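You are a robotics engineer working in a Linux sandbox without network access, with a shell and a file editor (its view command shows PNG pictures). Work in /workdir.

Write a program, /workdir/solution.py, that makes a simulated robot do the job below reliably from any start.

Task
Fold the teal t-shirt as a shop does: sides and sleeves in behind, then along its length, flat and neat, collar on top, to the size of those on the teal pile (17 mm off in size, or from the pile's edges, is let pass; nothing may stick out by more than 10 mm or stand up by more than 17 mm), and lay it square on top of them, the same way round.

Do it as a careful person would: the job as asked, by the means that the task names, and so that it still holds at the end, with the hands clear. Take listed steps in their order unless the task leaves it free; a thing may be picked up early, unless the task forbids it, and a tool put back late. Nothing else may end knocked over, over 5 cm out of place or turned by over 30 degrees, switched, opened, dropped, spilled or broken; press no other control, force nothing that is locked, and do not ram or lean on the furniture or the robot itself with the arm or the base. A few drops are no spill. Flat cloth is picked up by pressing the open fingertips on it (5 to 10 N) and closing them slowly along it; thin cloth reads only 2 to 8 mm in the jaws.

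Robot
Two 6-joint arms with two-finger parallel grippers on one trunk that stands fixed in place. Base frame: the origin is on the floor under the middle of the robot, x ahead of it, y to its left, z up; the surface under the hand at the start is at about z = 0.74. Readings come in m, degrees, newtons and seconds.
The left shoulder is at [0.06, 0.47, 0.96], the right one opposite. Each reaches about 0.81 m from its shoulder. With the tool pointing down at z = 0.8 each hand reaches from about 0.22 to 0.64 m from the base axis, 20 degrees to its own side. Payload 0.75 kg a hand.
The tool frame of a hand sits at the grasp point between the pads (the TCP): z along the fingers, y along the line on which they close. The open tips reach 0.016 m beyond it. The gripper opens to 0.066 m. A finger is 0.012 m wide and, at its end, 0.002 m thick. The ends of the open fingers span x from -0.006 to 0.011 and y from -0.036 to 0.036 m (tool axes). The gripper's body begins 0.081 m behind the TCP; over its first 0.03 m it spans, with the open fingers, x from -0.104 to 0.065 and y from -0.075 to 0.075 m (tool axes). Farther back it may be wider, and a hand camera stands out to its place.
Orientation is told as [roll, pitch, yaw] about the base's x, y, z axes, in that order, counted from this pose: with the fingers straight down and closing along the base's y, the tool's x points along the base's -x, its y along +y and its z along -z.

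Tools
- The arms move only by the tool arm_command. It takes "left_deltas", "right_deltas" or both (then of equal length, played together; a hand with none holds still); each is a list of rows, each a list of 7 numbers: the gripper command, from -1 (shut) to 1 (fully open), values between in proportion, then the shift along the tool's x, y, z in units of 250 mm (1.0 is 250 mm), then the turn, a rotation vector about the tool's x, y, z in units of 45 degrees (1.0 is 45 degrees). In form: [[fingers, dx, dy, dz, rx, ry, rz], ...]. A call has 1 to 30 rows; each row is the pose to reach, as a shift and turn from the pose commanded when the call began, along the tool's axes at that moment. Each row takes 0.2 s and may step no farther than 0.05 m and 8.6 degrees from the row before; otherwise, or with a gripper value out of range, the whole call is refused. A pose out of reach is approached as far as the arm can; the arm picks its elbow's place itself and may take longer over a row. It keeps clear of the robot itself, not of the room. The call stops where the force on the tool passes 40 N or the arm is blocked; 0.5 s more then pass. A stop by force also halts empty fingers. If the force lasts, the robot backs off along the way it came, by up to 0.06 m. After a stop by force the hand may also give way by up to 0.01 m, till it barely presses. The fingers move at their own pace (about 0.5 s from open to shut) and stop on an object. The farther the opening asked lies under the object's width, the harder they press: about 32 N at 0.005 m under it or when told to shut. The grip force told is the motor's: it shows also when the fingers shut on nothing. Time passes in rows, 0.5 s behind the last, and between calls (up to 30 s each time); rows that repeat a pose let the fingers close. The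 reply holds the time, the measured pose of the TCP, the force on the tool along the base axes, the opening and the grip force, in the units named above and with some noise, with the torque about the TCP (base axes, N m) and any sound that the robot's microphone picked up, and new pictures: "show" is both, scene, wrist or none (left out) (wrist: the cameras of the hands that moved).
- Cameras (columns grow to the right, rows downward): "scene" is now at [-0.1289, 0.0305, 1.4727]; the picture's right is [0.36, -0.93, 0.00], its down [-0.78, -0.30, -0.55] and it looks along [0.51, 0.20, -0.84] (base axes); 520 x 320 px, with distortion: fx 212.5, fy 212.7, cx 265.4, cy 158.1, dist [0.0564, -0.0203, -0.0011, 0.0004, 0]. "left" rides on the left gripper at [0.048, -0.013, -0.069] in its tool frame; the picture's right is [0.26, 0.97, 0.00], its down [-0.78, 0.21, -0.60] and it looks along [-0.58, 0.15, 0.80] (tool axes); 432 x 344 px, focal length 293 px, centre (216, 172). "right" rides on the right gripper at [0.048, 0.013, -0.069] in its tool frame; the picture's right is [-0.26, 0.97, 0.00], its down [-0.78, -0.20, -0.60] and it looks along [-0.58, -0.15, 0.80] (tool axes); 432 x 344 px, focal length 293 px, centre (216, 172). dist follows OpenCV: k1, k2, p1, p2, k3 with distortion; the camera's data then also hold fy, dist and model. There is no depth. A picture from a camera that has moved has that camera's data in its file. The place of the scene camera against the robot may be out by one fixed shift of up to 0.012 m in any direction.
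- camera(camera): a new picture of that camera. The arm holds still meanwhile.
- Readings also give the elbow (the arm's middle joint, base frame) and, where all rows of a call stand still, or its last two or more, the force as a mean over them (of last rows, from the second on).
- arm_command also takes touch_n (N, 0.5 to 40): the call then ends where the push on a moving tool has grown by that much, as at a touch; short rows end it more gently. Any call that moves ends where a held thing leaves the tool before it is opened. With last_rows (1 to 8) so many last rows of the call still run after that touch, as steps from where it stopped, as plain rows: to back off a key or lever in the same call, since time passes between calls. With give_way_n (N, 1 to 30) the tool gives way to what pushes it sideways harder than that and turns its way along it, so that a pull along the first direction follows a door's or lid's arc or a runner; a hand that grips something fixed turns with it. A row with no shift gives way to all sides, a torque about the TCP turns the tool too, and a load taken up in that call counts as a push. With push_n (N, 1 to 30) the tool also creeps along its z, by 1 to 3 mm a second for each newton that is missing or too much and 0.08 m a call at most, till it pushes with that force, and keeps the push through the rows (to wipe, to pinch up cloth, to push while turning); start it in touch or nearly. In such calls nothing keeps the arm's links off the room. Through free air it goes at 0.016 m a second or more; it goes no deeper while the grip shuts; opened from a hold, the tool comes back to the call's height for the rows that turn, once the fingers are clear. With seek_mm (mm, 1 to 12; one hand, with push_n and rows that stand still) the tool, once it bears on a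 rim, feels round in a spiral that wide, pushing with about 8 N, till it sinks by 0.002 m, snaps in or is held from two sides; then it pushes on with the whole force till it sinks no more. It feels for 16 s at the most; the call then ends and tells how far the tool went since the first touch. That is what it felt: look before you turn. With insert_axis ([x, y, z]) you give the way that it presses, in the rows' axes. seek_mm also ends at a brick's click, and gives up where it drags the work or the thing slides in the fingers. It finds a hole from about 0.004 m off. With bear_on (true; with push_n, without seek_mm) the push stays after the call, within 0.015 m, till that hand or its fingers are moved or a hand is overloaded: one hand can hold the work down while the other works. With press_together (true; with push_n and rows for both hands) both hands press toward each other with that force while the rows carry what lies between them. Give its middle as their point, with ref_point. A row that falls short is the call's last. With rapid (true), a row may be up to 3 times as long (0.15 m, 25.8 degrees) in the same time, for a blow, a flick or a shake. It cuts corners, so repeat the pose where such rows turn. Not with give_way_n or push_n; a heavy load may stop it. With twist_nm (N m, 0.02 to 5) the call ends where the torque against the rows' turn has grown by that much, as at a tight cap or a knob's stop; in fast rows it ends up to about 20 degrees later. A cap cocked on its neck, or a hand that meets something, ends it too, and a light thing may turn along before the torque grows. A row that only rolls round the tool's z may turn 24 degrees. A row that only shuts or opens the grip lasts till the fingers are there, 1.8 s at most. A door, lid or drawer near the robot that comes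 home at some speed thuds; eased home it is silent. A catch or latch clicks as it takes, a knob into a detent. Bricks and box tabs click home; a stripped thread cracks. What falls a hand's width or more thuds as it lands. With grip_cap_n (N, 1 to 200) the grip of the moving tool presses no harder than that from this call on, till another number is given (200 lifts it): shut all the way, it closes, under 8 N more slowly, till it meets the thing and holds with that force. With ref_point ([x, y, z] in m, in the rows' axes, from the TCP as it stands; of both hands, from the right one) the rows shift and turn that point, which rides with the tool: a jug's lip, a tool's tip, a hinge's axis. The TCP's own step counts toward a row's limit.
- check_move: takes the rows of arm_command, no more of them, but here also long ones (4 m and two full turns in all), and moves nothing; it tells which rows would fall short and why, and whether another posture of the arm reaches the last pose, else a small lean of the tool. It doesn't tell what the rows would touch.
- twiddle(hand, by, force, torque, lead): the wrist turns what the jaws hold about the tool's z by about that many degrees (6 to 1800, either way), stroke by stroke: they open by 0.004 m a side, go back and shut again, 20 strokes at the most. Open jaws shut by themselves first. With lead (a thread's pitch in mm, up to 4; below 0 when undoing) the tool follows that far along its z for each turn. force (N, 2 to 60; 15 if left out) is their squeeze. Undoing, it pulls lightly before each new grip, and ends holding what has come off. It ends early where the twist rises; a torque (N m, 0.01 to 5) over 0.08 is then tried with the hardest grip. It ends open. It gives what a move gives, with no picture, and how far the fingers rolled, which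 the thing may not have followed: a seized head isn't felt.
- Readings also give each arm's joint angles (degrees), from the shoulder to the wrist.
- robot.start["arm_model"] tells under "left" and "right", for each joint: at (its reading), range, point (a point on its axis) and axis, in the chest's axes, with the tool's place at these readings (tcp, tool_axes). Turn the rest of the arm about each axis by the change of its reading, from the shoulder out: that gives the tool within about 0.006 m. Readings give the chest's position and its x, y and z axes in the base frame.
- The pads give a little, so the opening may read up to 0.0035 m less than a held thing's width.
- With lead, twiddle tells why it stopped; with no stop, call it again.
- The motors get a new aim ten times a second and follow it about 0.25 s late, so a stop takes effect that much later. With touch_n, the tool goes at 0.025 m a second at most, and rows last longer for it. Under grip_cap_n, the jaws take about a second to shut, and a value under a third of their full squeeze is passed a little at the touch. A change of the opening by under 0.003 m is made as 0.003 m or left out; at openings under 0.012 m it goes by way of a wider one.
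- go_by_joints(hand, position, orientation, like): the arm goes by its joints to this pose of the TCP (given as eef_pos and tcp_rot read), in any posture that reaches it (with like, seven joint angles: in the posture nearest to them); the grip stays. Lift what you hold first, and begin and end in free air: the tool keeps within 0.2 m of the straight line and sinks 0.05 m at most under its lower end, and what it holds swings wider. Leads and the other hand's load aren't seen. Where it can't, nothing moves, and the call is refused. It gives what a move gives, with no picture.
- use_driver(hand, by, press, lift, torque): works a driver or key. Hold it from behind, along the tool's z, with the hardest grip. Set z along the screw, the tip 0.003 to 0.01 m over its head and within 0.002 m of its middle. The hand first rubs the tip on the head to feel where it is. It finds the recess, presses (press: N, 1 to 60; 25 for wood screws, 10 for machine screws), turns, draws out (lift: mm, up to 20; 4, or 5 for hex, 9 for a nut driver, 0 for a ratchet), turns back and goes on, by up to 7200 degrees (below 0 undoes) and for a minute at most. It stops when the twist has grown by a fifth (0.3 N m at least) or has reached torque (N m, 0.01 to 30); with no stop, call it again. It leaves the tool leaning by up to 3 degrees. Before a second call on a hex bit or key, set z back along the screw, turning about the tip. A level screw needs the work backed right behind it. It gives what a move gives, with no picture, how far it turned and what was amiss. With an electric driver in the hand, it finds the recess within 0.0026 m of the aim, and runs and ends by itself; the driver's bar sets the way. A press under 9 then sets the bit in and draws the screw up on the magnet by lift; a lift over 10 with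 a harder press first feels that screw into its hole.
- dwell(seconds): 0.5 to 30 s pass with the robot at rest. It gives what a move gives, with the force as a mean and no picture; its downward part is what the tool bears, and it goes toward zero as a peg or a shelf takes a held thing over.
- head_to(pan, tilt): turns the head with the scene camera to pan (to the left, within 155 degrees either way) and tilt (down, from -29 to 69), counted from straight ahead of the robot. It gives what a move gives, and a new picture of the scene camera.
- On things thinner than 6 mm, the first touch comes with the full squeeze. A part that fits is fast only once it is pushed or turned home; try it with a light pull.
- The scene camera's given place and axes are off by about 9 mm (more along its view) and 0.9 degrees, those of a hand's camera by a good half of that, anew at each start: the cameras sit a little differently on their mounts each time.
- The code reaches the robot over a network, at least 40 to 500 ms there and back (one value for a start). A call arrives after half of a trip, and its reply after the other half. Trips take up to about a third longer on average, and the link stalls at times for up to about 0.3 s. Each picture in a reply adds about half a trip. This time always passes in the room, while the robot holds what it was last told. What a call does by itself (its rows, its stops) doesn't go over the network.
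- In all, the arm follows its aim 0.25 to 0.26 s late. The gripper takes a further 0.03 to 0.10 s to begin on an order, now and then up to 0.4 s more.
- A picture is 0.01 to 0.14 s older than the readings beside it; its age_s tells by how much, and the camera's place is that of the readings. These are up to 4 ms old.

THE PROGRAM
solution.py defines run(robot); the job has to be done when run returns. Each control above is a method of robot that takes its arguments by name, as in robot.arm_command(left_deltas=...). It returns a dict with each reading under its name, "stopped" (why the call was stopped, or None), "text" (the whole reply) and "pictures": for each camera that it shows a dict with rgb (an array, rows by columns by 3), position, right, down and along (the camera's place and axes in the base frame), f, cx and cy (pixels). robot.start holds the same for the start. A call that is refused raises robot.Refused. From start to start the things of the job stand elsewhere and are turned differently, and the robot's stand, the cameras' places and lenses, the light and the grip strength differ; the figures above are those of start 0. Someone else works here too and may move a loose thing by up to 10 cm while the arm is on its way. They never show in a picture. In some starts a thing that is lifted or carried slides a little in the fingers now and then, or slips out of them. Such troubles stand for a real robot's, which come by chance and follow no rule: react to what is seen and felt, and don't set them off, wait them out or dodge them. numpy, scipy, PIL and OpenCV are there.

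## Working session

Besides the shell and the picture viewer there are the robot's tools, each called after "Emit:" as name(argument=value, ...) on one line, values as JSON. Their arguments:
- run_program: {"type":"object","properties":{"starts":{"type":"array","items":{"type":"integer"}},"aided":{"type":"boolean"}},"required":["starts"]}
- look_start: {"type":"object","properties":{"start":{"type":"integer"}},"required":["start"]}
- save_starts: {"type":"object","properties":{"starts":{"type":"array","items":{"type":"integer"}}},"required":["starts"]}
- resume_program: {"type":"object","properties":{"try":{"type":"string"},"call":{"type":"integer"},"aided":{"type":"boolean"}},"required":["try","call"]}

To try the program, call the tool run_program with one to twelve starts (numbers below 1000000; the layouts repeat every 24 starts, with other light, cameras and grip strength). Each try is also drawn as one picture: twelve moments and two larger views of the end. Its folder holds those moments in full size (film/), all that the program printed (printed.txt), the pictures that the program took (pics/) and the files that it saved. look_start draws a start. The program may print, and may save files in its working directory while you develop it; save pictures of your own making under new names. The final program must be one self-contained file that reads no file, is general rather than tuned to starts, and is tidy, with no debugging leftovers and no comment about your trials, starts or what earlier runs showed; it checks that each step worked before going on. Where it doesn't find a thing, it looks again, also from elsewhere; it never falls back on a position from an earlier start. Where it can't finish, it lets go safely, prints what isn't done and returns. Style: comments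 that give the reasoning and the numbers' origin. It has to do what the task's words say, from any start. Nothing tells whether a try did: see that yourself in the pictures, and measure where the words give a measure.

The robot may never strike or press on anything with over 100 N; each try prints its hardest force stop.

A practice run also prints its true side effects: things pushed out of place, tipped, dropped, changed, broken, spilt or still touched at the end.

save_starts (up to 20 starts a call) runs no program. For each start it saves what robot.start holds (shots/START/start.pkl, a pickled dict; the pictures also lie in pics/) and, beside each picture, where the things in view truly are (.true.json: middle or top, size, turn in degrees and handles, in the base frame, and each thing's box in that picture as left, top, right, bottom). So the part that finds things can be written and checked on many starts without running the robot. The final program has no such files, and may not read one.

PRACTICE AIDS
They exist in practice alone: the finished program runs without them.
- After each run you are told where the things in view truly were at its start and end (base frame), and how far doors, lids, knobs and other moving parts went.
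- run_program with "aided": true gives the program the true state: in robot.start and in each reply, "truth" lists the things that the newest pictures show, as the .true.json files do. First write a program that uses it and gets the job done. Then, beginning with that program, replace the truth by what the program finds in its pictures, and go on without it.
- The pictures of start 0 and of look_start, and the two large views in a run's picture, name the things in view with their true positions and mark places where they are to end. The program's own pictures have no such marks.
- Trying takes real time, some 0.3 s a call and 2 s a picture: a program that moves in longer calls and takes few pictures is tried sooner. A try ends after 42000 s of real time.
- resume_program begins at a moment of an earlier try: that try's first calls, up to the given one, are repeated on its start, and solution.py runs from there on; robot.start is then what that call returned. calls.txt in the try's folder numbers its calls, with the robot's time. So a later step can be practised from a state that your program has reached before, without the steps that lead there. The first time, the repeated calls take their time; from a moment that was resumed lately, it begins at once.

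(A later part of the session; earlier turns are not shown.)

```bash
cd /workdir && cat src/a_base.py
```

```text
"""Folds the teal t-shirt and lays it on the teal pile."""
import math
import re
from collections import namedtuple

import cv2
import numpy as np
from scipy.optimize import least_squares
from scipy.spatial.transform import Rotation
from scipy.stats import siegelslopes

HANDS = ('left', 'right')
SIDE = {'left': 1, 'right': -1}
SHOULDER = {hand: np.array([0.06, 0.47 * SIDE[hand], 0.96]) for hand in HANDS}
TABLE = 0.74
TIP = 0.016          # the fingertips reach this far beyond the TCP
OPEN = 0.066
UP = np.array([0.0, 0.0, 1.0])

# Where a hand is to be: its fingertips, its tool axes and its opening (None keeps it).
Pose = namedtuple('Pose', 'tip axes gap', defaults=[None])


class Trouble(Exception):
    """A step did not work."""


# ---------------------------------------------------------------- geometry

def unit(v):
    return v / np.linalg.norm(v)


def heading(v):
    return math.degrees(math.atan2(v[1], v[0]))


def direction(degrees):
    return np.array([math.cos(math.radians(degrees)), math.sin(math.radians(degrees))])


def left_of(v):
    return np.array([-v[1], v[0]])


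def wrap(degrees):
    return (degrees + 180) % 360 - 180


def over(xy, height):
    """The point at this height over the table."""
    return np.array([xy[0], xy[1], TABLE + height])


def tool_axes(roll_pitch_yaw):
    return Rotation.from_euler('xyz', roll_pitch_yaw, degrees=True).as_matrix() @ np.diag([-1.0, 1.0, -1.0])


def leaned(axes, toward, degrees):
    """The same tool with its wrist leaning toward a level direction."""
    return Rotation.from_rotvec(np.append(left_of(toward), 0) * math.radians(degrees)).as_matrix() @ axes


def pitched(yaw, degrees=0.0):
    """Fingers pointing down and this far ahead; the two fingertips stay level."""
    return leaned(tool_axes([0, 0, yaw]), -direction(yaw), degrees)


def bearing(hand, point):
    return heading(np.asarray(point)[:2] - SHOULDER[hand][:2])


def posture(hand, tip, axes):
    """The span from shoulder to wrist (m), the shoulder's dip, the wrist's bend and the last joint's twist.

    From the arm model: the wrist lies 0.2 m behind the TCP, the upper arm is 0.306 m long and
    cranked by 11.3 degrees, and the forearm is 0.3 m long.
    """
    wrist = tip - (0.2 + TIP) * axes[:, 2] - SHOULDER[hand]
    span = np.linalg.norm(wrist)
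    dip = math.acos(wrist[2] / span) - math.acos(min(1.0, (0.3058 ** 2 + span ** 2 - 0.3 ** 2) / (2 * 0.3058 * span)))
    forearm = unit(wrist - 0.3058 * np.append(math.sin(dip) * unit(wrist[:2]), math.cos(dip)))
    hinge = np.cross(forearm, axes[:, 2])
    return (span, math.degrees(dip) - 11.3, math.degrees(math.acos(np.clip(forearm @ axes[:, 2], -1, 1))),
            math.degrees(math.atan2(hinge @ axes[:, 0], hinge @ axes[:, 1])))


def twist(hand, pose):
    return posture(hand, pose.tip, pose.axes)[3]


def slack(hand, tip, axes):
    """How far a pose is inside the arm's reach (m; a degree at a joint counts as a millimetre).

    The shoulder dips by 70 degrees and the wrist bends by 126; 3 degrees of each are kept in hand.
    """
    span, dip, bend, _ = posture(hand, tip, axes)
    return min(0.6 - span, 0.001 * (67 - dip), 0.001 * (123 - bend))


def reaching(hand, tip, axes, least=0.0, gap=None):
    """The pose with the least lean toward the hand's shoulder that is within reach."""
    tip = np.asarray(tip, float)
    back = -direction(bearing(hand, tip))
    # Of the poses that reach, max takes the first.
    return max((Pose(tip, leaned(axes, back, lean), gap) for lean in np.arange(least, 80, 2.0)),
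               key=lambda pose: min(slack(hand, tip, pose.axes), 0.004))


def level(hand, tip, yaw, least=0.0):
    """Tool axes that reach with the least pitch, so that both fingertips touch down together."""
    sign = 1 if abs(wrap(bearing(hand, tip) - yaw)) <= 90 else -1
    # Pressing aims some 15 mm beyond the table; of the pitches that reach there, max takes the first.
    return max((pitched(yaw, sign * pitch) for pitch in np.arange(least, 52, 2.0)),
               key=lambda axes: min(slack(hand, tip + 0.015 * axes[:, 2], axes), 0.002))


# ---------------------------------------------------------------- motion

class Arms:
    """Moves the hands along lines between poses and keeps the newest readings."""

    def __init__(self, robot):
        self.robot = robot
        self.reading = robot.start
        self.aim = {hand: self.pose(hand)._replace(gap=OPEN) for hand in HANDS}

    def pose(self, hand):
        axes = tool_axes(self.reading[hand + '_tcp_rot'])
        return Pose(np.array(self.reading[hand + '_eef_pos']) + TIP * axes[:, 2], axes)

    def tip(self, hand):
        return self.pose(hand).tip

    def holds(self, hand):
        """Shut on nothing the jaws read 0; cloth reads from 1 mm, a big wad still under 20 mm."""
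        return 0.0008 < self.reading[hand + '_finger_gap'] < 0.02

    def move(self, *stations, step=0.048, turn=8.4, **options):
        """Goes through the stations, each {hand: Pose}, by at most step (m) and turn (degrees) a row."""
        hands = list(stations[0])
        rows = {hand: [self.aim[hand]] for hand in hands}
        for station in stations:
            legs = {hand: self._leg(hand, rows[hand][-1], station[hand]) for hand in hands}
            count = max(1, *(math.ceil(max(length / step, angle / turn)) for length, angle, _ in legs.values()))
            for hand in hands:
                rows[hand] += [legs[hand][2](i / count) for i in range(1, count + 1)]
        show = options.pop('show', 'none')
        total = len(rows[hands[0]]) - 1
        # A call takes 30 rows; the fast turns of free moves are kept under half a turn a call.
        most = 30 if 'push_n' in options else 21
        for first in range(0, total, most):
            last = min(first + most, total)
            deltas = {hand + '_deltas': [self._row(rows[hand][first], pose) for pose in rows[hand][first + 1:last + 1]]
                      for hand in hands}
            self.reading = self.robot.arm_command(**deltas, **options, show=show if last == total else 'none')
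            # Falling short by no more than the arms sag anyway does no harm.
            cut_short = self.reading['stopped'] or any(float(m) > 0.02 for m in re.findall(r'short by ([\d.]+) m', self.reading['text']))
            for hand in hands:
                self.aim[hand] = rows[hand][last]
                if cut_short or 'push_n' in options:
                    # Such a call ends elsewhere than its rows say, and the next one counts from there.
                    self.aim[hand] = self.pose(hand)._replace(gap=self.aim[hand].gap)
            if cut_short:
                return False
        return True

    def free(self, hand, pose):
        """Gets a hand that was stopped back to a pose in free air: up and open first, then by its joints."""
        stuck = self.pose(hand)
        self.move({hand: Pose(stuck.tip - 0.03 * stuck.axes[:, 2] + 0.08 * UP, stuck.axes, OPEN)})
        angles = Rotation.from_matrix(pose.axes @ np.diag([-1.0, 1.0, -1.0])).as_euler('xyz', degrees=True)
        self.reading = self.robot.go_by_joints(hand=hand, position=(pose.tip - TIP * pose.axes[:, 2]).tolist(),
                                               orientation=angles.tolist(), like=[0, 0, 0, 90, 0, 60, 0])
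        self.aim[hand] = pose
        if self.reading['stopped']:
            raise Trouble('a hand is stuck')

    @staticmethod
    def _leg(hand, start, end):
        """Length, turn and course of the straight way of the TCP between two poses."""
        begin = start.tip - TIP * start.axes[:, 2]
        shift = end.tip - TIP * end.axes[:, 2] - begin
        spin = Rotation.from_matrix(start.axes.T @ end.axes).as_rotvec()
        turn = twist(hand, start) - twist(hand, end) + bearing(hand, end.tip) - bearing(hand, start.tip)
        if abs(turn) > 120 and turn * (start.axes @ spin)[2] < 0:
            spin *= 1 - 2 * math.pi / np.linalg.norm(spin)      # the short way round would pass the joint's end
        opening = 0.0 if end.gap is None else end.gap - start.gap

        def at(share):
            axes = start.axes @ Rotation.from_rotvec(spin * share).as_matrix()
            return Pose(begin + shift * share + TIP * axes[:, 2], axes, start.gap + opening * share)
        return np.linalg.norm(shift), math.degrees(np.linalg.norm(spin)), at

    @staticmethod
    def _row(origin, pose):
        shift = origin.axes.T @ (pose.tip - origin.tip - TIP * (pose.axes - origin.axes)[:, 2])
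        spin = Rotation.from_matrix(origin.axes.T @ pose.axes).as_rotvec(degrees=True)
        return [float(v) for v in (np.clip(2 * pose.gap / OPEN - 1, -1, 1), *(shift / 0.25), *(spin / 45))]
```

```bash
cd /workdir && cat src/b_vision.py
```

```text
# ---------------------------------------------------------------- pictures

class View:
    """A picture with its camera, corrected by a turn and a shift in the camera's own axes."""

    def __init__(self, picture, correction=np.zeros(6)):
        self.picture = picture
        self.rgb = np.asarray(picture['rgb'], np.float32)
        axes = np.column_stack([picture['right'], picture['down'], picture['along']])
        self.eye = np.array(picture['position']) + axes @ correction[3:]
        self.axes = axes @ Rotation.from_rotvec(correction[:3]).as_matrix()

    def pixels(self, points):
        p = self.picture
        local = (points - self.eye) @ self.axes
        depth = np.maximum(local[..., 2], 1e-3)
        x, y = np.clip(local[..., 0] / depth, -2, 2), np.clip(local[..., 1] / depth, -2, 2)
        k1, k2, p1, p2, k3 = p.get('dist', (0, 0, 0, 0, 0))
        r2 = x * x + y * y
        radial = np.maximum(1 + r2 * (k1 + r2 * (k2 + r2 * k3)), 0.8)
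        u = x * radial + 2 * p1 * x * y + p2 * (r2 + 2 * x * x)
        v = y * radial + 2 * p2 * x * y + p1 * (r2 + 2 * y * y)
        return np.stack([u * p['f'] + p['cx'], v * p.get('fy', p['f']) + p['cy']], -1)

    def colours(self, grid, height):
        """The picture laid out on a grid of (x, y) places at this height; black where it ends."""
        points = np.concatenate([grid, np.full(grid.shape[:2] + (1,), TABLE + height)], -1)
        at = self.pixels(points).astype(np.float32)
        return cv2.remap(self.rgb, at[..., 0], at[..., 1], cv2.INTER_LINEAR)

    def patches(self, grid, height, without=None):
        """The outlines of the teal patches on a grid, as (x, y) points, largest first.

        What the solid with the corners `without` covers in the picture is left out.
        """
        cell = grid[1, 0, 0] - grid[0, 0, 0]
        teal = tealness(self.colours(grid, height))
        if without is not None:
            rays = without - self.eye
            cover = self.eye[:2] + rays[:, :2] * ((TABLE + height - self.eye[2]) / rays[:, 2:])
            cells = np.round((cover - grid[0, 0]) / cell).astype(np.int32)[:, ::-1]
            cv2.fillConvexPoly(teal, cv2.convexHull(np.ascontiguousarray(cells)), -1.0)
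        sure = cv2.morphologyEx((teal > 0.07).astype(np.uint8), cv2.MORPH_OPEN, np.ones((3, 3)))
        # The edge lies half way from wood to cloth; the grey robot does too, so only next to sure cloth.
        mask = (cv2.dilate(sure, np.ones((5, 5))) > 0) & (teal > -0.03)
        contours, _ = cv2.findContours(mask.astype(np.uint8), cv2.RETR_EXTERNAL, cv2.CHAIN_APPROX_NONE)
        contours = sorted(contours, key=cv2.contourArea, reverse=True)
        return [grid[c[:, 0, 1], c[:, 0, 0]] for c in contours if cv2.contourArea(c) * cell ** 2 > 1e-4]


def grid_round(centre, reach, cell):
    """Places (x, y) in rows and columns, out to reach on each side of centre."""
    xs, ys = (np.arange(c - r, c + r, cell) for c, r in zip(centre, np.broadcast_to(reach, 2)))
    return np.stack(np.meshgrid(xs, ys, indexing='ij'), -1)


def tealness(rgb):
    """About +0.2 on the cloth, -0.25 on wood and 0 on the robot, in light and in shadow."""
    return (np.minimum(rgb[..., 1], rgb[..., 2]) - rgb[..., 0]) / (rgb.sum(-1) + 10)


def area(outline):
    return cv2.contourArea(cv2.convexHull(outline.astype(np.float32)))


def farthest(points, way, band=0.002):
    """The middle of the points that lie farthest along a direction."""
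    along = points @ way
    return points[along >= along.max() - band].mean(0)


def edge(outline, outward, middle, reach):
    """A point on the outline's straight edge and its normal, from the stretch within reach of middle."""
    along = left_of(outward)
    places = (outline - middle) @ along
    rim = [farthest(outline[near], outward, 0.001) for near in
           (np.abs(places - place) < 0.003 for place in np.arange(-reach, reach, 0.005)) if near.any()]
    if len(rim) < 8:
        raise Trouble('an edge of the shirt is not in view')
    x, y = ((np.array(rim) - middle) @ np.column_stack([along, outward])).T
    slope, offset = siegelslopes(y, x)          # by medians first, so a hand before the edge does no harm
    close = np.abs(y - offset - slope * x) <= max(0.005, np.median(np.abs(y - offset - slope * x)))
    slope, offset = np.polyfit(x[close], y[close], 1)
    return middle + offset * outward, unit(outward - slope * along)


def printed_area(view, outline, height):
    """How much of what lies well within an outline is not teal (m2)."""
    grid = grid_round((outline.min(0) + outline.max(0)) / 2, np.ptp(outline, axis=0) / 2 + 0.01, 0.002)
    inside = np.zeros(grid.shape[:2], np.uint8)
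    cv2.fillPoly(inside, [np.ascontiguousarray(np.round((outline - grid[0, 0]) / 0.002).astype(np.int32)[:, ::-1])], 1)
    return np.sum((cv2.erode(inside, np.ones((15, 15))) > 0) & (tealness(view.colours(grid, height)) < 0.04)) * 0.002 ** 2


def white_hills(view, outline, height):
    """The places (4 mm2 each) of each print of white hills, 55 cm2 in size, that lies within an outline."""
    grid = grid_round((outline.min(0) + outline.max(0)) / 2, np.ptp(outline, axis=0) / 2 + 0.05, 0.002)
    inside = np.zeros(grid.shape[:2], np.uint8)
    cells = np.round((outline - grid[0, 0]) / 0.002).astype(np.int32)[:, ::-1]
    cv2.fillConvexPoly(inside, cv2.convexHull(np.ascontiguousarray(cells)), 1)
    rgb = view.colours(grid, height)
    # In blue light the white is twice as bright as the cloth, the wood and the print's yellow.
    cloth, white = np.percentile(rgb[inside > 0, 2], (50, 97))
    _, labels = cv2.connectedComponents((rgb[..., 2] > (cloth + white) / 2).astype(np.uint8))
    sizes = np.bincount(labels[inside > 0])
    found = [grid[(labels == label) & (tealness(rgb) < 0.09)] for label in np.flatnonzero(sizes > 600) if label]
    return [hills for hills in found if 800 < len(hills) < 2000]


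def visible_tip(pose):
    """The last 5 mm of the fingers are too thin for the scene camera; their middle lies at tool x = 2.5 mm."""
    return pose.tip + pose.axes @ np.array([0.0025, 0.0, -0.005])


def fingertip_pixel(view, empty, pose):
    """Where the shut fingers end in a scene picture, or None; empty is that picture without the hands."""
    expected, behind = view.pixels(np.array([visible_tip(pose), pose.tip - 0.03 * pose.axes[:, 2]]))
    pointing = unit(expected - behind)
    offsets = np.stack(np.meshgrid(*[np.arange(-16, 16, 0.2)] * 2), -1)
    at = (expected + offsets).astype(np.float32)
    now, before = (cv2.remap(v.rgb, at[..., 0], at[..., 1], cv2.INTER_LINEAR) for v in (view, empty))
    if np.mean(tealness(before) < -0.05) < 0.9:
        return None
    ratio = now[..., 0] / (before[..., 0] + 1)
    # Half way from the wood's brightness to the black fingers'.
    dark = ratio < (np.percentile(ratio, 75) + np.percentile(ratio, 3)) / 2
    count, labels, stats, _ = cv2.connectedComponentsWithStats(dark.astype(np.uint8))
    if count < 2 or np.percentile(ratio, 3) > 0.55:
        return None
    end = farthest(offsets[labels == 1 + np.argmax(stats[1:, cv2.CC_STAT_AREA])], pointing, 0.8)
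    return expected + end if np.abs(end).max() < 13 else None


def scene_correction(picture, tips, pixels):
    """The camera's turn and shift that bring the fingertips to their pixels.

    The residuals are weighed by what is stated of them: the arms read to about a pixel, and the
    camera is off by about 0.9 degrees and, with its fixed shift, by about 12 mm.
    """
    spread = np.array([math.radians(0.7)] * 3 + [0.009] * 3)

    def residuals(scaled):
        return np.append(View(picture, scaled * spread).pixels(tips) - pixels, scaled)
    return least_squares(residuals, np.zeros(6), loss='soft_l1', f_scale=2.0).x * spread


def wrist_correction(pictures, pose):
    """The hand camera's shift across its view that puts the shut fingertips at their peak in its pictures."""
    # The fingers ride with the camera, so they alone are dark in every picture.
    bright = cv2.GaussianBlur(np.max([np.asarray(p['rgb'], np.float32).max(-1) for p in pictures], 0), (0, 0), 1.0)
    view = View(pictures[-1])
    peak = pose.tip + 0.0085 * pose.axes[:, 0]      # the corner of the fingers' end that faces the camera
    expected = view.pixels(peak)
    u, v = np.round(expected).astype(int)
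    window = bright[v - 60:v + 70, u - 70:u + 70].astype(np.uint8)
    dark = cv2.threshold(window, 0, 1, cv2.THRESH_BINARY_INV | cv2.THRESH_OTSU)[1]
    _, labels, stats, _ = cv2.connectedComponentsWithStats(dark)
    rows, columns = np.nonzero(labels == 1 + np.argmax(stats[1:, cv2.CC_STAT_AREA]))
    found = farthest(np.column_stack([columns + u - 70, rows + v - 60]), np.array([0, -1]), 2)
    depth = (peak - view.eye) @ view.axes[:, 2]
    return np.array([0, 0, 0, *((expected - found) * depth / view.picture['f']), 0])
```

```bash
cd /workdir && sed -n 1,330p src/c_job.py
```

```text
# ---------------------------------------------------------------- the job

PILE_WIDTH, PILE_LENGTH, PILE_HEIGHT = 0.189, 0.229, 0.062
HALF_BODY, SHIRT_LENGTH = 0.1625, 0.44
RIGHT_CAMERA = np.array([0.048, 0.013, -0.069])
RIGHT_CAMERA_AXES = np.array([[-0.26, 0.97, 0.0], [-0.78, -0.2, -0.6], [-0.58, -0.15, 0.8]])

# A corner to pinch: where the scene camera sees it, the direction in which it is the outermost bit,
# the way from it to the middle of the grip, the direction of the outer finger, how the hand stands,
# the height of its outline, the most that the jaws may read, and whether it is a rounded right angle.
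Corner = namedtuple('Corner', 'place outward inset outer yaw pitch roll opening height thickest shape',
                    defaults=[0.0, 0.0, 0.04, 0.004, 0.02, 'pointed'])


class Frame(namedtuple('Frame', 'origin along')):
    """A level frame; `across` points to the left of `along`."""

    @property
    def across(self):
        return left_of(self.along)

    def at(self, along, across):
        return self.origin + along * self.along + across * self.across

    def of(self, points):
        return (np.asarray(points)[..., :2] - self.origin) @ np.column_stack([self.along, self.across])

    def turn_to(self, other):
        return wrap(heading(other.along) - heading(self.along))

    def near(self, other, distance, degrees):
        return np.linalg.norm(self.origin - other.origin) < distance and abs(self.turn_to(other)) < degrees

    def moved(self, along, across=0.0, turn=0.0):
        return Frame(self.at(along, across), direction(heading(self.along) + turn))

    def rim(self, outline, side, places):
        """How far the outline reaches to the left (side 1) or right (side -1) at these places along the frame."""
        along, across = self.of(outline).T
        return np.array([np.max(side * across[np.abs(along - place) < 0.005], initial=0.0) for place in places])

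    def toward(self, other, share):
        return Frame(self.origin + (other.origin - self.origin) * share,
                     direction(heading(self.along) + self.turn_to(other) * share))


# Side by side where both hands reach them: the folded shirt before it is turned over, and the pile.
STAGE = Frame(np.array([0.36, 0.1]), direction(-15))
BENCH = Frame(np.array([0.375, -0.19]), direction(0))


def print_frame(hills):
    """The frame of a folded shirt, toward its collar, by its print.

    On the pile's shirts the hills lie 50 mm behind the middle. They taper toward the collar, and
    their long axis is 1.9 degrees off the shirt's width.
    """
    middle = hills.mean(0)
    up = np.linalg.svd(hills - middle, full_matrices=False)[2][1]
    along = direction(heading(up * np.sign(np.sum(((hills - middle) @ up) ** 3))) + 1.9)
    return Frame(middle + 0.05 * along, along)


def pile_corners(pile, margin=0.0):
    return np.array([pile.at(a * (PILE_LENGTH / 2 + margin), b * (PILE_WIDTH / 2 + margin)) for a in (-1, 1) for b in (-1, 1)])


class Job:
    def __init__(self, robot):
        self.robot = robot
        self.arms = Arms(robot)
        self.correction = {camera: np.zeros(6) for camera in ('scene', *HANDS)}
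        self.pile = self.home = None
        self.laid = None        # once the shirt lies on the pile: the pile's frame within that of the shirt's print
        self.way = []           # the stations through which the cloth was carried since it was pinched

    # ---- looking

    def view(self, camera):
        return View(self.arms.reading['pictures'][camera], self.correction[camera])

    def look_down(self, frame, height):
        """The right hand's view from 0.37 m straight above, with the frame's length between the open fingers."""
        aimed = np.column_stack([np.append(frame.along, 0), np.append(-frame.across, 0), -UP])
        axes = aimed @ Rotation.from_matrix(RIGHT_CAMERA_AXES).as_matrix()
        station = {'right': Pose(over(frame.origin, height + 0.37) - axes @ (RIGHT_CAMERA - TIP * UP), axes, OPEN)}
        self.arms.move(station, station)
        self.arms.move(self.against_trail(station), show='wrist')
        return self.view('right')

    def stand_back(self, *before, hands=HANDS):
        """Takes the hands up and aside, where they hide neither the shirt nor the pile."""
        aside = {h: Pose(np.array([0.3, 0.45 * SIDE[h], 1.12]), pitched(-20 * SIDE[h], 25), OPEN) for h in hands}
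        if self.arms.move(*before, aside, show='scene'):
            return
        for hand in hands:
            self.arms.free(hand, aside[hand])
        self.arms.move(aside, show='scene')

    def shirt(self, height=0.005):
        """The shirt's outline in the newest scene picture."""
        pile = np.array([over(corner, z) for corner in pile_corners(self.pile, 0.02) for z in (0, PILE_HEIGHT)])
        patches = self.view('scene').patches(grid_round((0.56, -0.2), (0.36, 0.65), 0.002), height, pile)
        if not patches or area(patches[0]) < 0.008:
            raise Trouble('the shirt is not in view')
        return patches[0]

    def calibrate(self):
        """Finds how the cameras sit, by showing them the shut fingertips at places all over the table."""
        self.stand_back()
        self.arms.reading = self.robot.head_to(pan=-15, tilt=47)
        empty = self.view('scene')
        tips, pixels, close_ups = [], [], {hand: [] for hand in HANDS}
        for places in (((0.27, 0.22), (0.27, -0.15)), ((0.42, 0.2), (0.45, -0.2)), ((0.58, 0.15), (0.6, -0.2)),
                       ((0.55, 0.03), (0.66, -0.42)), ((0.27, 0.05), (0.6, -0.6))):
            station = {h: reaching(h, over(place, 0.12), pitched(-70 * SIDE[h], 30), gap=0.0)
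                       for h, place in zip(HANDS, places)}
            self.arms.move(station, station, show='both')
            for hand in HANDS:
                close_ups[hand].append(self.arms.reading['pictures'][hand])
                pixel = fingertip_pixel(self.view('scene'), empty, self.arms.pose(hand))
                if pixel is not None:
                    tips.append(visible_tip(self.arms.pose(hand)))
                    pixels.append(pixel)
        if tips:
            self.correction['scene'] = scene_correction(empty.picture, np.array(tips), np.array(pixels))
        for hand in HANDS:
            self.correction[hand] = wrist_correction(close_ups[hand], self.arms.pose(hand))
        self.stand_back()

    def folded(self, height, near=None):
        """The frame of the folded shirt nearest to a place, or else of the one that is best centred on its print."""
        view = self.view('scene')
        found = [(print_frame(hills), outline.mean(0) if near is None else near)
                 for outline in view.patches(grid_round((0.5, -0.2), (0.36, 0.65), 0.002), height) if area(outline) > 0.015
                 for hills in white_hills(view, outline, height)]
        found = [(np.linalg.norm(frame.origin - place), frame) for frame, place in found]
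        if not found or min(found)[0] > 0.15:
            raise Trouble('no folded shirt with its print on top is in view')
        return min(found)[1]

    def find_pile(self, near=None):
        if self.laid is None:
            self.pile = self.folded(PILE_HEIGHT - 0.003, near)
        else:
            top = self.folded(PILE_HEIGHT + 0.018, near)
            self.pile = Frame(top.at(*self.laid.origin), direction(heading(top.along) + heading(self.laid.along)))

    # ---- gripping

    @staticmethod
    def grip_axes(hand, corner, place, extra_roll):
        return leaned(level(hand, over(place, 0.002), corner.yaw, abs(corner.pitch)), corner.outer, corner.roll + extra_roll)

    def corner_close_up(self, hand, corner):
        """The corner as the hand's own camera sees it, or None."""
        window = 0.05 if corner.shape == 'rounded' else 0.035
        patches = self.view(hand).patches(grid_round(corner.place, 0.07, 0.001), corner.height)
        if corner.shape == 'rounded':
            inside = tuple(corner.place - 0.03 * corner.outward)
            patches = sorted(patches, key=lambda p: cv2.pointPolygonTest(p.astype(np.float32), inside, True))[-1:]
        near = [p[np.linalg.norm(p - corner.place, axis=1) < window] for p in patches]
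        if not any(len(p) for p in near):
            return None
        near = np.concatenate(near)
        if corner.shape == 'rounded':
            sides = [direction(heading(corner.outward) + turn) for turn in (-45, 45)]
            found = sum((near @ side).max() * side for side in sides)
        else:
            # A rolled-up cuff ends bluntly: take the middle of that end.
            found = farthest(near, corner.outward, 0.008 if corner.shape == 'rolled' else 0.002)
        return found if np.linalg.norm(found - corner.place) < window - 0.004 else None

    def pinch(self, corners, hover=0.035, via=()):
        """Pinches corners off the table, {hand: Corner}, and tells where they lay; a hand that misses aims anew."""
        arms = self.arms
        corners, places = dict(corners), {}
        self.way = []
        for attempt, extra_roll in enumerate((0, 4, -3, 7)):
            def above(height, gap):
                return {h: Pose(over(c.place + c.inset, height), self.grip_axes(h, c, c.place + c.inset, extra_roll), gap)
                        for h, c in corners.items()}
            if not arms.move(*([*via, above(hover + 0.04, OPEN)] if attempt == 0 else []), above(hover + 0.007, OPEN), show='wrist'):
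                raise Trouble('a corner cannot be reached')
            for hand, corner in corners.items():
                found = self.corner_close_up(hand, corner)
                if found is None:
                    raise Trouble('a corner is not where it was seen')
                corners[hand] = corner._replace(place=found)
            # The soft joints trail their aim by millimetres: take that out on the way down, twice.
            for height in (0.024, 0.011):
                station = {}
                for hand, corner in corners.items():
                    aim = over(corner.place + corner.inset, height) - 0.9 * (arms.tip(hand) - arms.aim[hand].tip)
                    axes = self.grip_axes(hand, corner, aim[:2], extra_roll)
                    # Pressing goes on along the fingers, by about 8 mm.
                    station[hand] = Pose(aim - np.append(0.008 * axes[:2, 2], 0), axes, corner.opening)
                arms.move(station, show='wrist' if height < 0.02 else 'none')
            # Press, then close along the table; a hair's shift in each row keeps it to its 0.2 s.
            closing = [{h: Pose(p.tip + 0.0006 * (i % 2 == 0) * p.axes[:, 0], p.axes, share * p.gap) for h, p in station.items()}
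                       for i, share in enumerate((0.6, 0.2, 0, 0, 0))]
            arms.move(*[station] * 5, *closing, push_n=min(6 + attempt, 8), show='both')
            places.update({hand: corner.place for hand, corner in corners.items()})
            for hand, corner in list(corners.items()):
                if not arms.holds(hand):
                    corners[hand] = corner._replace(inset=corner.inset - 0.003 * corner.outer)
                elif arms.reading[hand + '_finger_gap'] > corner.thickest and attempt < 2:
                    corners[hand] = corner._replace(inset=corner.inset + 0.004 * corner.outer)
                else:
                    del corners[hand]
            if not corners:
                return places
            # Opening wide on the table would drag the cloth along.
            arms.move(*({h: Pose(arms.aim[h].tip + rise * UP, arms.aim[h].axes, 0.013) for h in corners} for rise in (0.01, 0.04)))
        raise Trouble('the cloth does not come into the fingers')

    def carry(self, *stations, **options):
        """Moves with cloth in the hands and checks that it is still there."""
        self.way += [{h: self.arms.aim[h] for h in stations[0]}, *stations]
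        done = self.arms.move(*stations, **options)
        if not all(self.arms.holds(hand) for hand in stations[0]):
            raise Trouble('the cloth slipped out of the fingers')
        if not done:
            raise Trouble('a move was cut short')

    def against_trail(self, station):
        """The station, aimed beyond by as much as the soft joints now trail their aim."""
        return {h: reaching(h, p.tip - 0.9 * (self.arms.tip(h) - self.arms.aim[h].tip), p.axes, gap=p.gap)
                for h, p in station.items()}

    def let_go(self, **sweeps):
        """Opens a little, brushes each hand's pinched end flat by its sweep, and stands back."""
        self.way = []
        held = dict(self.arms.aim)
        self.stand_back(*({h: reaching(h, p.tip + np.append(sweeps.get(h, np.zeros(2)) * share + [0, aside * SIDE[h]], rise), p.axes, gap=gap)
                           for h, p in held.items()}
                          for share, rise, aside, gap in ((0, 0.001, 0, 0.012), (0.5, 0.002, 0, 0.025), (1, 0.004, 0, None),
                                                          (1, 0.07, 0, None), (1, 0.14, 0.06, None))))

    def put_down(self):
        """After a mishap: takes what is still held back the way it came, and lets go."""
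        if self.way and any(self.arms.holds(hand) for hand in HANDS):
            reached = np.argmin([sum(np.linalg.norm(p.tip - self.arms.tip(h)) for h, p in station.items()) for station in self.way])
            self.arms.move(*({h: reaching(h, p.tip + 0.02 * UP, p.axes) for h, p in station.items()}
                             for station in self.way[reached::-1]), step=0.035)
        self.let_go()

    def attempt(self, step, tries=3):
        """Does a step; after a mishap it puts the cloth down and begins the step again with a new look."""
        for left in reversed(range(tries)):
            try:
                return step()
            except Trouble as trouble:
                say('MISHAP', step.__name__, trouble)
                self.put_down()
                if not left:
                    raise

    # ---- the steps

    def spread(self, ways=(140, -100)):
        """Lifts the heap by its outermost bits, shakes it out and draws it onto the table."""
        heap = self.shirt(0.01)
        corners = {}
        for hand, outward in zip(HANDS, map(direction, ways)):
            place = farthest(heap, outward)
            inward = unit(heap.mean(0) - place)
            yaw = bearing(hand, place)
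            corners[hand] = Corner(place, outward, 0.018 * inward, -inward, yaw, pitch=14, opening=0.055)
        self.pinch(corners, hover=0.06)

        def apart(x, half, height, pitch, yaw=50, y=0.0, turn=0):
            return {h: reaching(h, over((x, y) + SIDE[h] * half * direction(90 + turn), height),
                                pitched(turn - SIDE[h] * yaw, pitch)) for h in HANDS}
        off = {h: Pose(self.arms.tip(h) + [0, 0.01 * SIDE[h], 0.09], self.arms.aim[h].axes) for h in HANDS}
        self.carry(off, apart(0.458, 0.18, 0.42, 50), apart(0.458, 0.216, 0.42, 50))
        shakes = [apart(0.458, 0.206, 0.5, 50), apart(0.458, 0.186, 0.36, 50)] * 2
        self.carry(*shakes, apart(0.458, 0.206, 0.42, 50), apart(0.458, 0.216, 0.42, 50), step=0.149, turn=25, rapid=True)
        self.carry(apart(0.635, 0.214, 0.33, 58, 35, 0.012, -12), apart(0.4, 0.218, 0.055, 20, 50, 0.063, -12),
                   apart(0.325, 0.219, 0.017, 15, 50, 0.08, -12))
        self.let_go()

    def pinch_open_side(self):
        """Takes the right cuff and hem corner of the shirt that lies spread, hem away from the robot."""
        outline = self.shirt()
        hem_left, hem_right = farthest(outline, direction(28)), farthest(outline, direction(-52))
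        if abs(np.linalg.norm(hem_left - hem_right) - 2 * HALF_BODY) > 0.03:
            raise Trouble('the shirt did not come open')
        leftward = unit(hem_left - hem_right)
        ahead = -left_of(leftward)
        outward = unit(farthest(outline, -leftward) - (hem_right - 0.22 * ahead + 0.05 * leftward))
        cuff = farthest(outline, outward)
        self.pinch({'left': Corner(cuff, outward, -0.003 * outward, outward, bearing('left', cuff), pitch=14, roll=7,
                                   opening=0.034, height=0.008, thickest=0.0045, shape='rolled'),
                    'right': Corner(hem_right, unit(ahead - leftward), 0.007 * leftward - 0.014 * ahead, -leftward, 20)},
                   via=[{'left': reaching('left', over((0.30, 0.0), 0.16), pitched(-60), 15),
                         'right': reaching('right', over((0.52, -0.2), 0.16), pitched(25), 15)}])
        self.carry({h: Pose(self.arms.tip(h) + 0.055 * UP, self.arms.aim[h].axes) for h in HANDS},
                   {'left': reaching('left', over((0.31, 0.03), 0.24), pitched(-66), 25),
                    'right': reaching('right', over((0.56, -0.14), 0.18), pitched(0), 25)}, step=0.045)

    def lay_crosswise(self):
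        """Hangs the shirt by one side's cuff and hem corner and draws it across the table."""
        def hanging(x, height, lean=0, hem_ahead=0.0, hem_lower=0.083, twist=0, span=P['span']):
            half = math.sqrt(span ** 2 - hem_lower ** 2) / 2
            return {'left': reaching('left', over((x, 0.01 + half), height), pitched(twist - 75), lean),
                    'right': reaching('right', over((x + hem_ahead, 0.01 - half), height - hem_lower), pitched(-60), lean)}
        self.carry(hanging(0.46, 0.40, 25, 0.03), hanging(0.50, 0.52, 45), step=0.045)
        # A twist of the cuff lets the shoulders swing open where they still lie over the back.
        self.carry(hanging(0.50, 0.52, 45, twist=80), hanging(0.50, 0.52, 45), show='scene')
        self.carry(hanging(0.69, 0.51, 60), hanging(0.69, 0.47, 60), step=0.04)
        self.carry(hanging(0.48, 0.33, 25, 0.015, 0.08, span=P['span2']), hanging(0.25, 0.19, 0, 0.025, 0.072, span=0.32), step=0.04, show='scene')

    def fold_near_side(self):
        """Lays the side that still hangs from the hands over onto the shirt's back."""
        middle = (self.arms.tip('left') + self.arms.tip('right'))[:2] / 2
        point, normal = edge(self.shirt(), np.array([1.0, 0.0]), middle + [0.22, -0.06], 0.08)
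        frame = Frame(point - HALF_BODY * normal, -left_of(normal))
        along = frame.of(middle)[0]
        fold, hem_fold, cuff, hem = P['nfold'], P['nhem'], 0.225, 0.142

        def sides(at_cuff, at_hem):
            return {'left': reaching('left', over(frame.at(along - 0.1575, at_cuff[0]), at_cuff[1]), pitched(-90)),
                    'right': reaching('right', over(frame.at(along + 0.1575, at_hem[0]), at_hem[1]), pitched(-80))}
        self.carry(sides((-fold - 0.02, cuff - fold), (-hem_fold - 0.005, hem - hem_fold + 0.005)),
                   sides((-fold + 0.04, 0.8 * (cuff - fold)), (-hem_fold + 0.015, hem - hem_fold)),
                   sides((cuff - 2 * fold, 0.016), (hem - 2 * hem_fold, 0.014)), step=0.03, show='both')
        self.let_go(left=0.012 * frame.across, right=0.012 * frame.across)
```

```bash
cd /workdir && sed -n 331,660p src/c_job.py
```

```text
    def press(self, stations, push, step):
        """Presses the fingertips on the shirt and slides them through the stations; the table is slippery."""
        def raised(station):
            return {h: reaching(h, p.tip + 0.09 * UP, p.axes, gap=p.gap) for h, p in station.items()}
        done = (self.arms.move(raised(stations[0]), stations[0])
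                and self.arms.move(*[stations[0]] * 9, *stations[1:], stations[-1], step=step, push_n=push, show='both'))
        self.stand_back(raised({h: self.arms.aim[h] for h in stations[0]}), hands=tuple(stations[0]))
        return done

    def body_frame(self, outline):
        """The frame of the crosswise shirt, from its far side seam, with the origin at the collar; and its length."""
        hem = farthest(outline, direction(-45))
        point, normal = edge(outline, np.array([1.0, 0.0]), hem + [0, 0.11], 0.09)
        frame = Frame(point - HALF_BODY * normal, -left_of(normal))
        ends = frame.of(outline)[:, 0]
        return Frame(frame.at(ends.min(), 0), frame.along), np.ptp(ends)

    def smooth(self):
        """Pulls out the pleat that hanging leaves at the armpit, and brings the far sleeve within reach."""
        frame, length = self.body_frame(self.shirt())
        goal = Frame(np.array([0.37, 0.36]), direction(-90))

        def pressed(frame, length):
            return {'left': Pose(over(frame.at(0.055, 0.01), 0.014), pitched(-50), 0.0),
                    'right': Pose(over(frame.at(length - 0.06, 0.01), 0.014), pitched(50), 0.0)}
        self.press([pressed(frame, length), pressed(goal, SHIRT_LENGTH + P['pull'])], 6, 0.015)

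    def half_folded(self):
        """Whether the shirt lies flat on its face, with a straight fold near the robot and the far sleeve out."""
        outline = self.shirt()
        frame, length = self.body_frame(outline)
        cuff = frame.of(farthest(outline, unit(frame.across - 0.35 * frame.along)))
        fold = frame.rim(outline, -1, np.arange(0.06, 0.41, 0.02))
        say('HALF', length, cuff, np.round(1000 * fold[::2]), printed_area(self.view('scene'), outline, 0.005))
        return (abs(length - SHIRT_LENGTH) < 0.02 and np.linalg.norm(cuff - (0.105, 0.245)) < 0.035
                and 0.055 < fold.min() and fold.max() < 0.11 and printed_area(self.view('scene'), outline, 0.005) < 0.001)

    def fold_first_side(self):
        """Gets from the heap to a shirt that lies crosswise on its face with its near side folded in.

        A shirt that comes to lie badly is hung up anew by its far side, which also turns it over.
        """
        lying = 'heap'
        for _ in range(8):
            try:
                if lying == 'heap':
                    self.attempt(self.spread)
                    self.attempt(self.pinch_open_side, 2)
                else:
                    self.attempt(lambda: self.pinch(self.far_corners()))
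                    self.carry({h: reaching(h, self.arms.tip(h) + [-0.03, 0, 0.12], self.arms.aim[h].axes) for h in HANDS})
                lying = 'heap'
                self.lay_crosswise()
                self.fold_near_side()
                self.smooth()
                lying = 'crosswise'
                if self.half_folded():
                    return
            except Trouble as trouble:
                say('MISHAP', trouble)
                lying = 'heap'
                self.put_down()
        raise Trouble('the shirt does not come to lie flat')

    def near_fold_frame(self):
        outline = self.shirt()
        middle = (outline.min(0) + outline.max(0)) / 2
        point, normal = edge(outline, np.array([-1.0, 0.0]), middle, 0.18)
        return outline, Frame(point - normal * PILE_WIDTH / 2, left_of(normal))

    def far_corners(self):
        outline, frame = self.near_fold_frame()
        along, across = frame.along, frame.across
        to_cuff, to_hem = unit(across - 0.35 * along), unit(across + along)
        hem_part = outline[frame.of(outline)[:, 0] > 0.1]
        return {'left': Corner(farthest(outline, to_cuff), to_cuff, -0.006 * to_cuff, to_cuff, heading(along) + 20, roll=3,
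                               opening=0.034, thickest=0.0045),
                'right': Corner(farthest(hem_part, to_hem), to_hem, -0.007 * across - 0.014 * along, across, heading(along), roll=2)}

    def fold_far_side(self):
        """Folds the far side and its sleeve in, so that a strip as wide as the pile is left."""
        self.pinch(self.far_corners())
        _, frame = self.near_fold_frame()
        along, across, yaw = frame.along, frame.across, heading(frame.along)
        (cuff_along, cuff), (hem_along, hem) = (frame.of(self.arms.tip(hand)) for hand in HANDS)
        # The strip tapers a little, so that its hem half will lie hidden under its collar half.
        cuff_end, hem_fold = 2 * P['fold'] - cuff, P['hemfold']
        hem_end = 2 * hem_fold - hem

        def sides(at_cuff, at_hem, twist, lean):
            return {'left': reaching('left', over(frame.at(cuff_along, at_cuff[0]), at_cuff[1]),
                                     leaned(pitched(yaw + twist), -across, lean)),
                    'right': reaching('right', over(frame.at(hem_along, at_hem[0]), at_hem[1]), leaned(pitched(yaw + lean / 2), -across, lean))}
        self.carry(sides((cuff - 0.04, 0.055), (hem - 0.012, 0.035), 15, 0), sides((hem_fold, 0.11), (hem_fold + 0.005, 0.072), 0, 0),
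                   sides((cuff_end + 0.06, 0.08), (hem_end + 0.025, 0.058), -5, 8), step=0.035)
        self.carry(self.against_trail(sides((cuff_end, 0.022), (hem_end, 0.015), -6, 16)), step=0.03, show='both')
        self.let_go(left=-P['fsweep'] * unit(across + 0.3 * along), right=-0.02 * across)

    def rectangle(self, along, reach, height=0.006):
        """The folded shirt's frame, length and width; along is roughly its long direction."""
        outline = self.shirt(height)
        middle = outline.mean(0)
        (left, left_normal), (right, right_normal) = (edge(outline, side * left_of(along), middle, reach) for side in (1, -1))
        frame = Frame((left + right) / 2, -left_of(unit(left_normal - right_normal)))
        ends = frame.of(outline)[:, 0]
        return (Frame(frame.at((ends.min() + ends.max()) / 2, 0), frame.along), np.ptp(ends),
                (left - right) @ frame.across)

    def fold_length(self):
        """Lays the hem half over the sleeves, so that they stay in when the shirt is turned over."""
        outline = self.shirt()
        frame, length, width = self.rectangle(direction(-90), 0.17)
        # The left hand reaches only the near corner, and only aslant; pitched, it also clears the right one.
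        yaw = {hand: heading(frame.along) + 90 - 35 * SIDE[hand] for hand in HANDS}
        corners = {}
        for hand, pitch in zip(HANDS, (26, 0)):
            aside = -SIDE[hand] * frame.across
            corners[hand] = Corner(farthest(outline, unit(frame.along + aside)), unit(frame.along + aside),
                                   -P['bite'] * frame.along - P['lat'] * aside, direction(yaw[hand] - 90), yaw[hand], pitch, roll=P['hemroll'])
        places = self.pinch(corners, via=[{h: Pose(over(c.place + [0, 0.1 * SIDE[h]], 0.16), pitched(c.yaw, c.pitch)) for h, c in corners.items()}])
        left, right = (frame.of(self.arms.tip(hand)) for hand in HANDS)
        start, (askew, half) = (left + right) / 2, (right - left) / 2
        bite = np.mean([frame.of(place)[0] for place in places.values()]) - start[0] + 0.019
        say('GRIPS', left, right, length, width, bite)

        def hem(frame, along, height, slope, lean):
            """The grip that is nearer the hem's edge leads in the cloth's own direction, or the strip would hang askew."""
            ahead, up = askew * direction(slope)
            return {h: reaching(h, over(frame.at(along - SIDE[h] * ahead, -SIDE[h] * (half + 0.003)), height - SIDE[h] * up),
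                                leaned(pitched(yaw[h], pitch), -SIDE[h] * frame.along, turn))
                    for h, pitch, turn in zip(HANDS, (P['lpitch'], 0), lean)}
        # The hands share too little room for the whole fold, so they first draw the strip toward them.
        frame = Frame(frame.at(*start), frame.along)
        self.carry(hem(frame, 0.02, 0.1, 50, (8, 0)), step=0.035)
        self.carry(self.against_trail(hem(frame, frame.origin[1] + P['back'], 0.225, 75, (18, 0))), step=0.035, show='both')
        outline = self.shirt()
        tips = frame.at(frame.of(outline)[:, 0].min(), 0)
        point, normal = edge(outline, -frame.across, tips + 0.1 * frame.along, 0.06)
        collar = Frame(point - normal * width / 2, left_of(normal))
        collar = Frame(collar.at(collar.of(outline)[:, 0].min(), 0), collar.along)
        along = collar.along
        say('COLLAR', short(collar), [collar.of(self.arms.tip(h)) for h in HANDS])
        self.carry(hem(collar, P['short'] + bite + 0.17, 0.22, 90, (12, 0)), hem(collar, P['short'] + bite + 0.05, 0.095, 120, (4, 0)), step=0.04, show='both')
        self.carry(self.against_trail(hem(collar, P['short'] + bite, 0.032, 170, (0, 0))), step=0.03, show='both')
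        say('END', [collar.of(self.arms.tip(h)) for h in HANDS], [self.arms.tip(h)[2] for h in HANDS])
        self.let_go(left=-P['sweep'] * along, right=-P['sweep'] * along)

    def slide(self, way, height, push, hands=HANDS, behind=0.0, skew=0, part=0.012):
        """Presses shut fingers on a thing and slides it through the frames of way.

        Two hands stand side by side, this far behind its middle and askew by this angle. They lean
        apart, so pressing brings their tips together; parting them by as much keeps cloth taut.
        """
        frames = [a.toward(b, share) for a, b in zip(way, way[1:]) for share in np.arange(0, 1, 0.2)] + [way[-1]]
        pair = len(hands) - 1
        stations = []
        for i, frame in enumerate(frames):
            yaw, half = heading(frame.along) + skew, 0.065 + part * min(1, i / 2)
            stations.append({h: reaching(h, over(frame.at(-behind, 0) + pair * SIDE[h] * half * direction(yaw + 90), height),
                                         pitched(yaw), 18 * pair, 0.0) for h in hands})
        return self.press(stations, push, 0.03)

    def make_room(self):
        """Slides the pile aside where it stands in the way of the hem."""
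        overlap = pile_corners(self.pile)[:, 1].max() + 0.22
        if overlap > 0:
            goal = Frame(self.pile.origin - [0, overlap + 0.015], self.pile.along)
            self.slide([self.pile, goal], PILE_HEIGHT + 0.012, 10, ('right',))
            self.find_pile(goal.origin)

    def packet(self, along):
        return self.rectangle(along, 0.08, 0.015)

    def stage(self):
        """Turns the folded shirt's collar end toward the robot; it lags the fingers by a twelfth of the turn."""
        shirt = self.packet(direction(-90))[0]
        for _ in range(3):
            lag = shirt.turn_to(STAGE) / 12
            self.slide([shirt, STAGE.moved(0, 0, lag)], 0.03, 4, skew=min(40, 6 * lag))
            shirt = self.packet(STAGE.along)[0]
            if shirt.near(STAGE, 0.03, 10):
                return
        raise Trouble('the folded shirt does not slide')

    def fetch_pile(self):
        """Slides the pile onto the bench: one hand brings it within reach of both, and both turn it."""
        for _ in range(4):
            if self.pile.origin[1] < BENCH.origin[1] - 0.03:
                way = [Frame(BENCH.origin + [0, aside], self.pile.along) for aside in (-0.1, 0.005) if BENCH.origin[1] + aside > self.pile.origin[1]]
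                self.slide([self.pile, *way], PILE_HEIGHT + 0.012, 10, ('right',))
            else:
                # The soft arms take up about 7 degrees of a turn.
                self.slide([self.pile, BENCH.moved(0, 0, np.clip(2 * self.pile.turn_to(BENCH), -7, 7))], PILE_HEIGHT + 0.02, 6, part=0.006)
            self.find_pile(BENCH.origin)
            if self.pile.near(BENCH, 0.02, 7):
                return
        raise Trouble('the pile does not slide')

    def turn_onto_pile(self):
        """Takes the folded shirt by both ends of its crease, lets it hang and lays it face up on the pile."""
        arms, pile = self.arms, self.pile
        shirt, length, _ = self.packet(STAGE.along)

        def holding(frame, along, half, height, lean=0):
            yaw = heading(frame.along)
            return {h: reaching(h, over(frame.at(along, half * SIDE[h]), height),
                                leaned(pitched(yaw + (90 - lean / 2) * SIDE[h], -14), -frame.along, lean)) for h in HANDS}

        def crease_ends(frame, along, height):
            outward = np.sign(along) * frame.along
            return {h: Corner(frame.at(along, 0.09 * SIDE[h]), unit(SIDE[h] * frame.across + outward),
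                              -0.008 * outward - 0.02 * SIDE[h] * frame.across, outward, heading(frame.along) + 90 * SIDE[h],
                              pitch=-14, roll=4, opening=0.045, height=height, shape='rounded') for h in HANDS}
        # The pile's corners are looked at from where the hands will let go, so the arms' own errors cancel.
        arms.move(holding(pile, -0.1, 0.12, 0.22), *[holding(pile, -0.1, 0.075, 0.125)] * 2, show='wrist')
        ends = [self.corner_close_up(hand, corner) for hand, corner in crease_ends(pile, -PILE_LENGTH / 2, 0.052).items()]
        if any(end is None for end in ends):
            raise Trouble('the pile is not where it was seen')
        goal = Frame((ends[0] + ends[1]) / 2, pile.along)
        say('GOAL', short(goal), short(Frame(pile.at(-PILE_LENGTH / 2, 0), pile.along)))
        self.pinch(crease_ends(shirt, length / 2 - 0.008, 0.015), hover=0.075,
                   via=[holding(pile, -0.05, 0.075, 0.17), holding(shirt, 0.1, 0.075, 0.16)])
        left, right = (arms.tip(hand)[:2] for hand in HANDS)
        start, half = Frame((left + right) / 2, -left_of(unit(left - right))), np.linalg.norm(left - right) / 2

        def at(along, height, lean=0):
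            return holding(goal, P['end'] + along, half + 0.002, PILE_HEIGHT + height, lean)
        self.carry(holding(start, 0, half, 0.08), holding(start, 0.01, half + 0.002, 0.3), at(P['out'], 0.255),
                   at(P['out'] - 0.015, 0.21, 4), at(0.16, 0.15, 8), at(0.06, 0.08, 12), step=0.045, show='both')
        tell(self, 'mid')
        self.carry(self.against_trail(at(0, 0.024, P['lean'])), step=0.025, show='both')
        tell(self, 'down')
        self.let_go(left=-0.02 * goal.along, right=-0.02 * goal.along)
        tell(self, 'laid')

    def note_laid(self):
        top = self.folded(PILE_HEIGHT + 0.018, self.pile.origin)
        self.laid = Frame(top.of(self.pile.origin), direction(top.turn_to(self.pile)))

    def from_above(self, height):
        """The right hand's view of the pile from straight above, and the teal outline in it."""
        view = self.look_down(self.pile.moved(0, 0, 90), PILE_HEIGHT)
        self.stand_back(hands=('right',))
        # The print may cut the outline into pieces.
        pieces = [p for p in view.patches(grid_round(self.pile.origin, 0.18, 0.001), height)
                  if np.all(np.abs(self.pile.of(p.mean(0))) < (0.14, 0.11))]
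        if not pieces:
            raise Trouble('the pile is not where it was seen')
        return view, np.concatenate(pieces)

    def sight_pile(self):
        """The frame of the pile's top shirt in the view from above."""
        view, outline = self.from_above(PILE_HEIGHT - 0.003)
        prints = white_hills(view, outline, PILE_HEIGHT - 0.003)
        if not prints:
            raise Trouble('the pile is not where it was seen')
        return print_frame(prints[0])

    def overhang(self, sight):
        """How far the shirt sticks out beyond the pile, and the shift and turn that would centre it."""
        along, across = sight.of(self.from_above(PILE_HEIGHT + 0.018)[1]).T
        front, rear = ((half.min() + half.max()) / 2 for half in (across[along > 0], across[along < -0.05]))
        out = np.array([-along.min(), along.max(), across.max(), -across.min()]) - np.repeat([PILE_LENGTH / 2, PILE_WIDTH / 2], 2)
        say('OVERHANG', np.round(1000 * out), np.round(1000 * np.array([front, rear])))
        return out.max(), (-(along.min() + along.max()) / 2, -(0.6 * front + 0.4 * rear), math.degrees((rear - front) / 0.14))

    def nudge(self):
        def station(clear, height):
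            return {h: reaching(h, over(self.pile.at(0.03, SIDE[h] * (PILE_WIDTH / 2 + clear)), height),
                                pitched(heading(self.pile.along) - 90 * SIDE[h], 21), gap=OPEN) for h in HANDS}
        self.arms.move(station(0.05, 0.17), station(0.05, 0.045), station(0.03, 0.045))
        self.arms.move(self.against_trail(station(0.012, 0.034)), step=0.015)
        self.arms.move(*[self.against_trail(station(-0.006, 0.034))] * 2, step=0.01, show='both')
        self.stand_back(station(0.03, 0.045), station(0.04, 0.17))

    def shove(self, hand, goal):
        """Pushes the pile's lowest shirt toward goal with both open fingertips; False if no side can be reached.

        Pressing on top would slide the folded shirt off; pushed from below, it rides along.
        """
        pile = self.pile
        way = goal.origin - pile.origin
        side = max((-90, 0, 90), key=lambda side: way @ direction(heading(pile.toward(goal, 0.5).along) + side))
        depth, breadth = (PILE_WIDTH / 2, PILE_LENGTH / 2) if side else (PILE_LENGTH / 2, PILE_WIDTH / 2)
        ahead = way @ direction(heading(pile.toward(goal, 0.5).along) + side)
        if ahead < 0.008:
            return False
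        # It follows the fingers up to 25 degrees askew and round a bend of 0.13 m radius.
        stroke = min(ahead, 0.25)
        turn = np.clip(pile.turn_to(goal) * stroke / ahead, *np.degrees([-stroke / 0.13, stroke / 0.13]))
        push = Frame(pile.origin, direction(heading(pile.along) + side + turn / 2))
        skew = np.clip(push.of(goal.origin)[1] / ahead, -0.47, 0.47)
        end = Frame(push.at(stroke, skew * stroke), direction(heading(pile.along) + turn))
        # The line of the push has to pass the middle by the bend's curvature times (0.1 m) squared.
        offset = np.clip(-depth * skew - 0.01 * math.radians(turn) / stroke, 0.045 - breadth, breadth - 0.045)

        def station(share, clear=0.0, height=P['shoveh']):
            frame = pile.toward(end, share)
            yaw = heading(frame.along) + side
            return {hand: Pose(over(Frame(frame.origin, direction(yaw)).at(-depth - clear, offset), height), pitched(yaw, 24), OPEN)}
        for pose in (station(0, 0.04)[hand], station(1)[hand]):
            if (slack(hand, pose.tip, pose.axes) < 0 or abs(twist(hand, pose)) > 165
                    or np.linalg.norm((pose.tip - SHOULDER[hand])[:2]) < 0.235):
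                say('NO WAY', side, pose.tip, slack(hand, pose.tip, pose.axes), twist(hand, pose))
                return False
        done = self.arms.move({hand: reaching(hand, *station(0, 0.04, 0.15)[hand][:2])}, station(0, 0.04, 0.04), station(0, 0.02, 0.04))
        # The fingertips have to stay between the table and the lowest shirt's top, so the sag is taken out every 3 cm.
        # Friction holds a sinking arm up only until it moves on, so the allowance for sag shrinks slowly.
        sag = 0.0
        for target in (station(0, 0.012), *map(station, np.linspace(0, 1, 2 + int(stroke / 0.03)))):
            trail = self.arms.aim[hand].tip - self.arms.tip(hand)
            sag = max(trail[2], sag - 0.003)
            done = done and self.arms.move({hand: reaching(hand, target[hand].tip + np.append(0.9 * trail[:2], sag), target[hand].axes)},
                                           step=0.02, turn=5)
        last = self.arms.aim[hand]
        back = np.append(-0.03 * direction(heading(end.along) + side), 0.005)
        self.stand_back(*({hand: last._replace(tip=last.tip + back + rise * UP)} for rise in (0, 0.15)), hands=(hand,))
        self.find_pile(end.origin)
        say('SHOVE', side, short(end), short(self.pile))
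        return done

    def return_pile(self):
        """Pushes the pile back to its place."""
        for _ in range(6):
            if np.linalg.norm(self.home.origin - self.pile.origin) < 0.012 or not self.shove('right', self.home):
                break
        if np.linalg.norm(self.home.origin - self.pile.origin) > 0.04 or abs(self.pile.turn_to(self.home)) > 25:
            raise Trouble('the pile is not back in its place')
```

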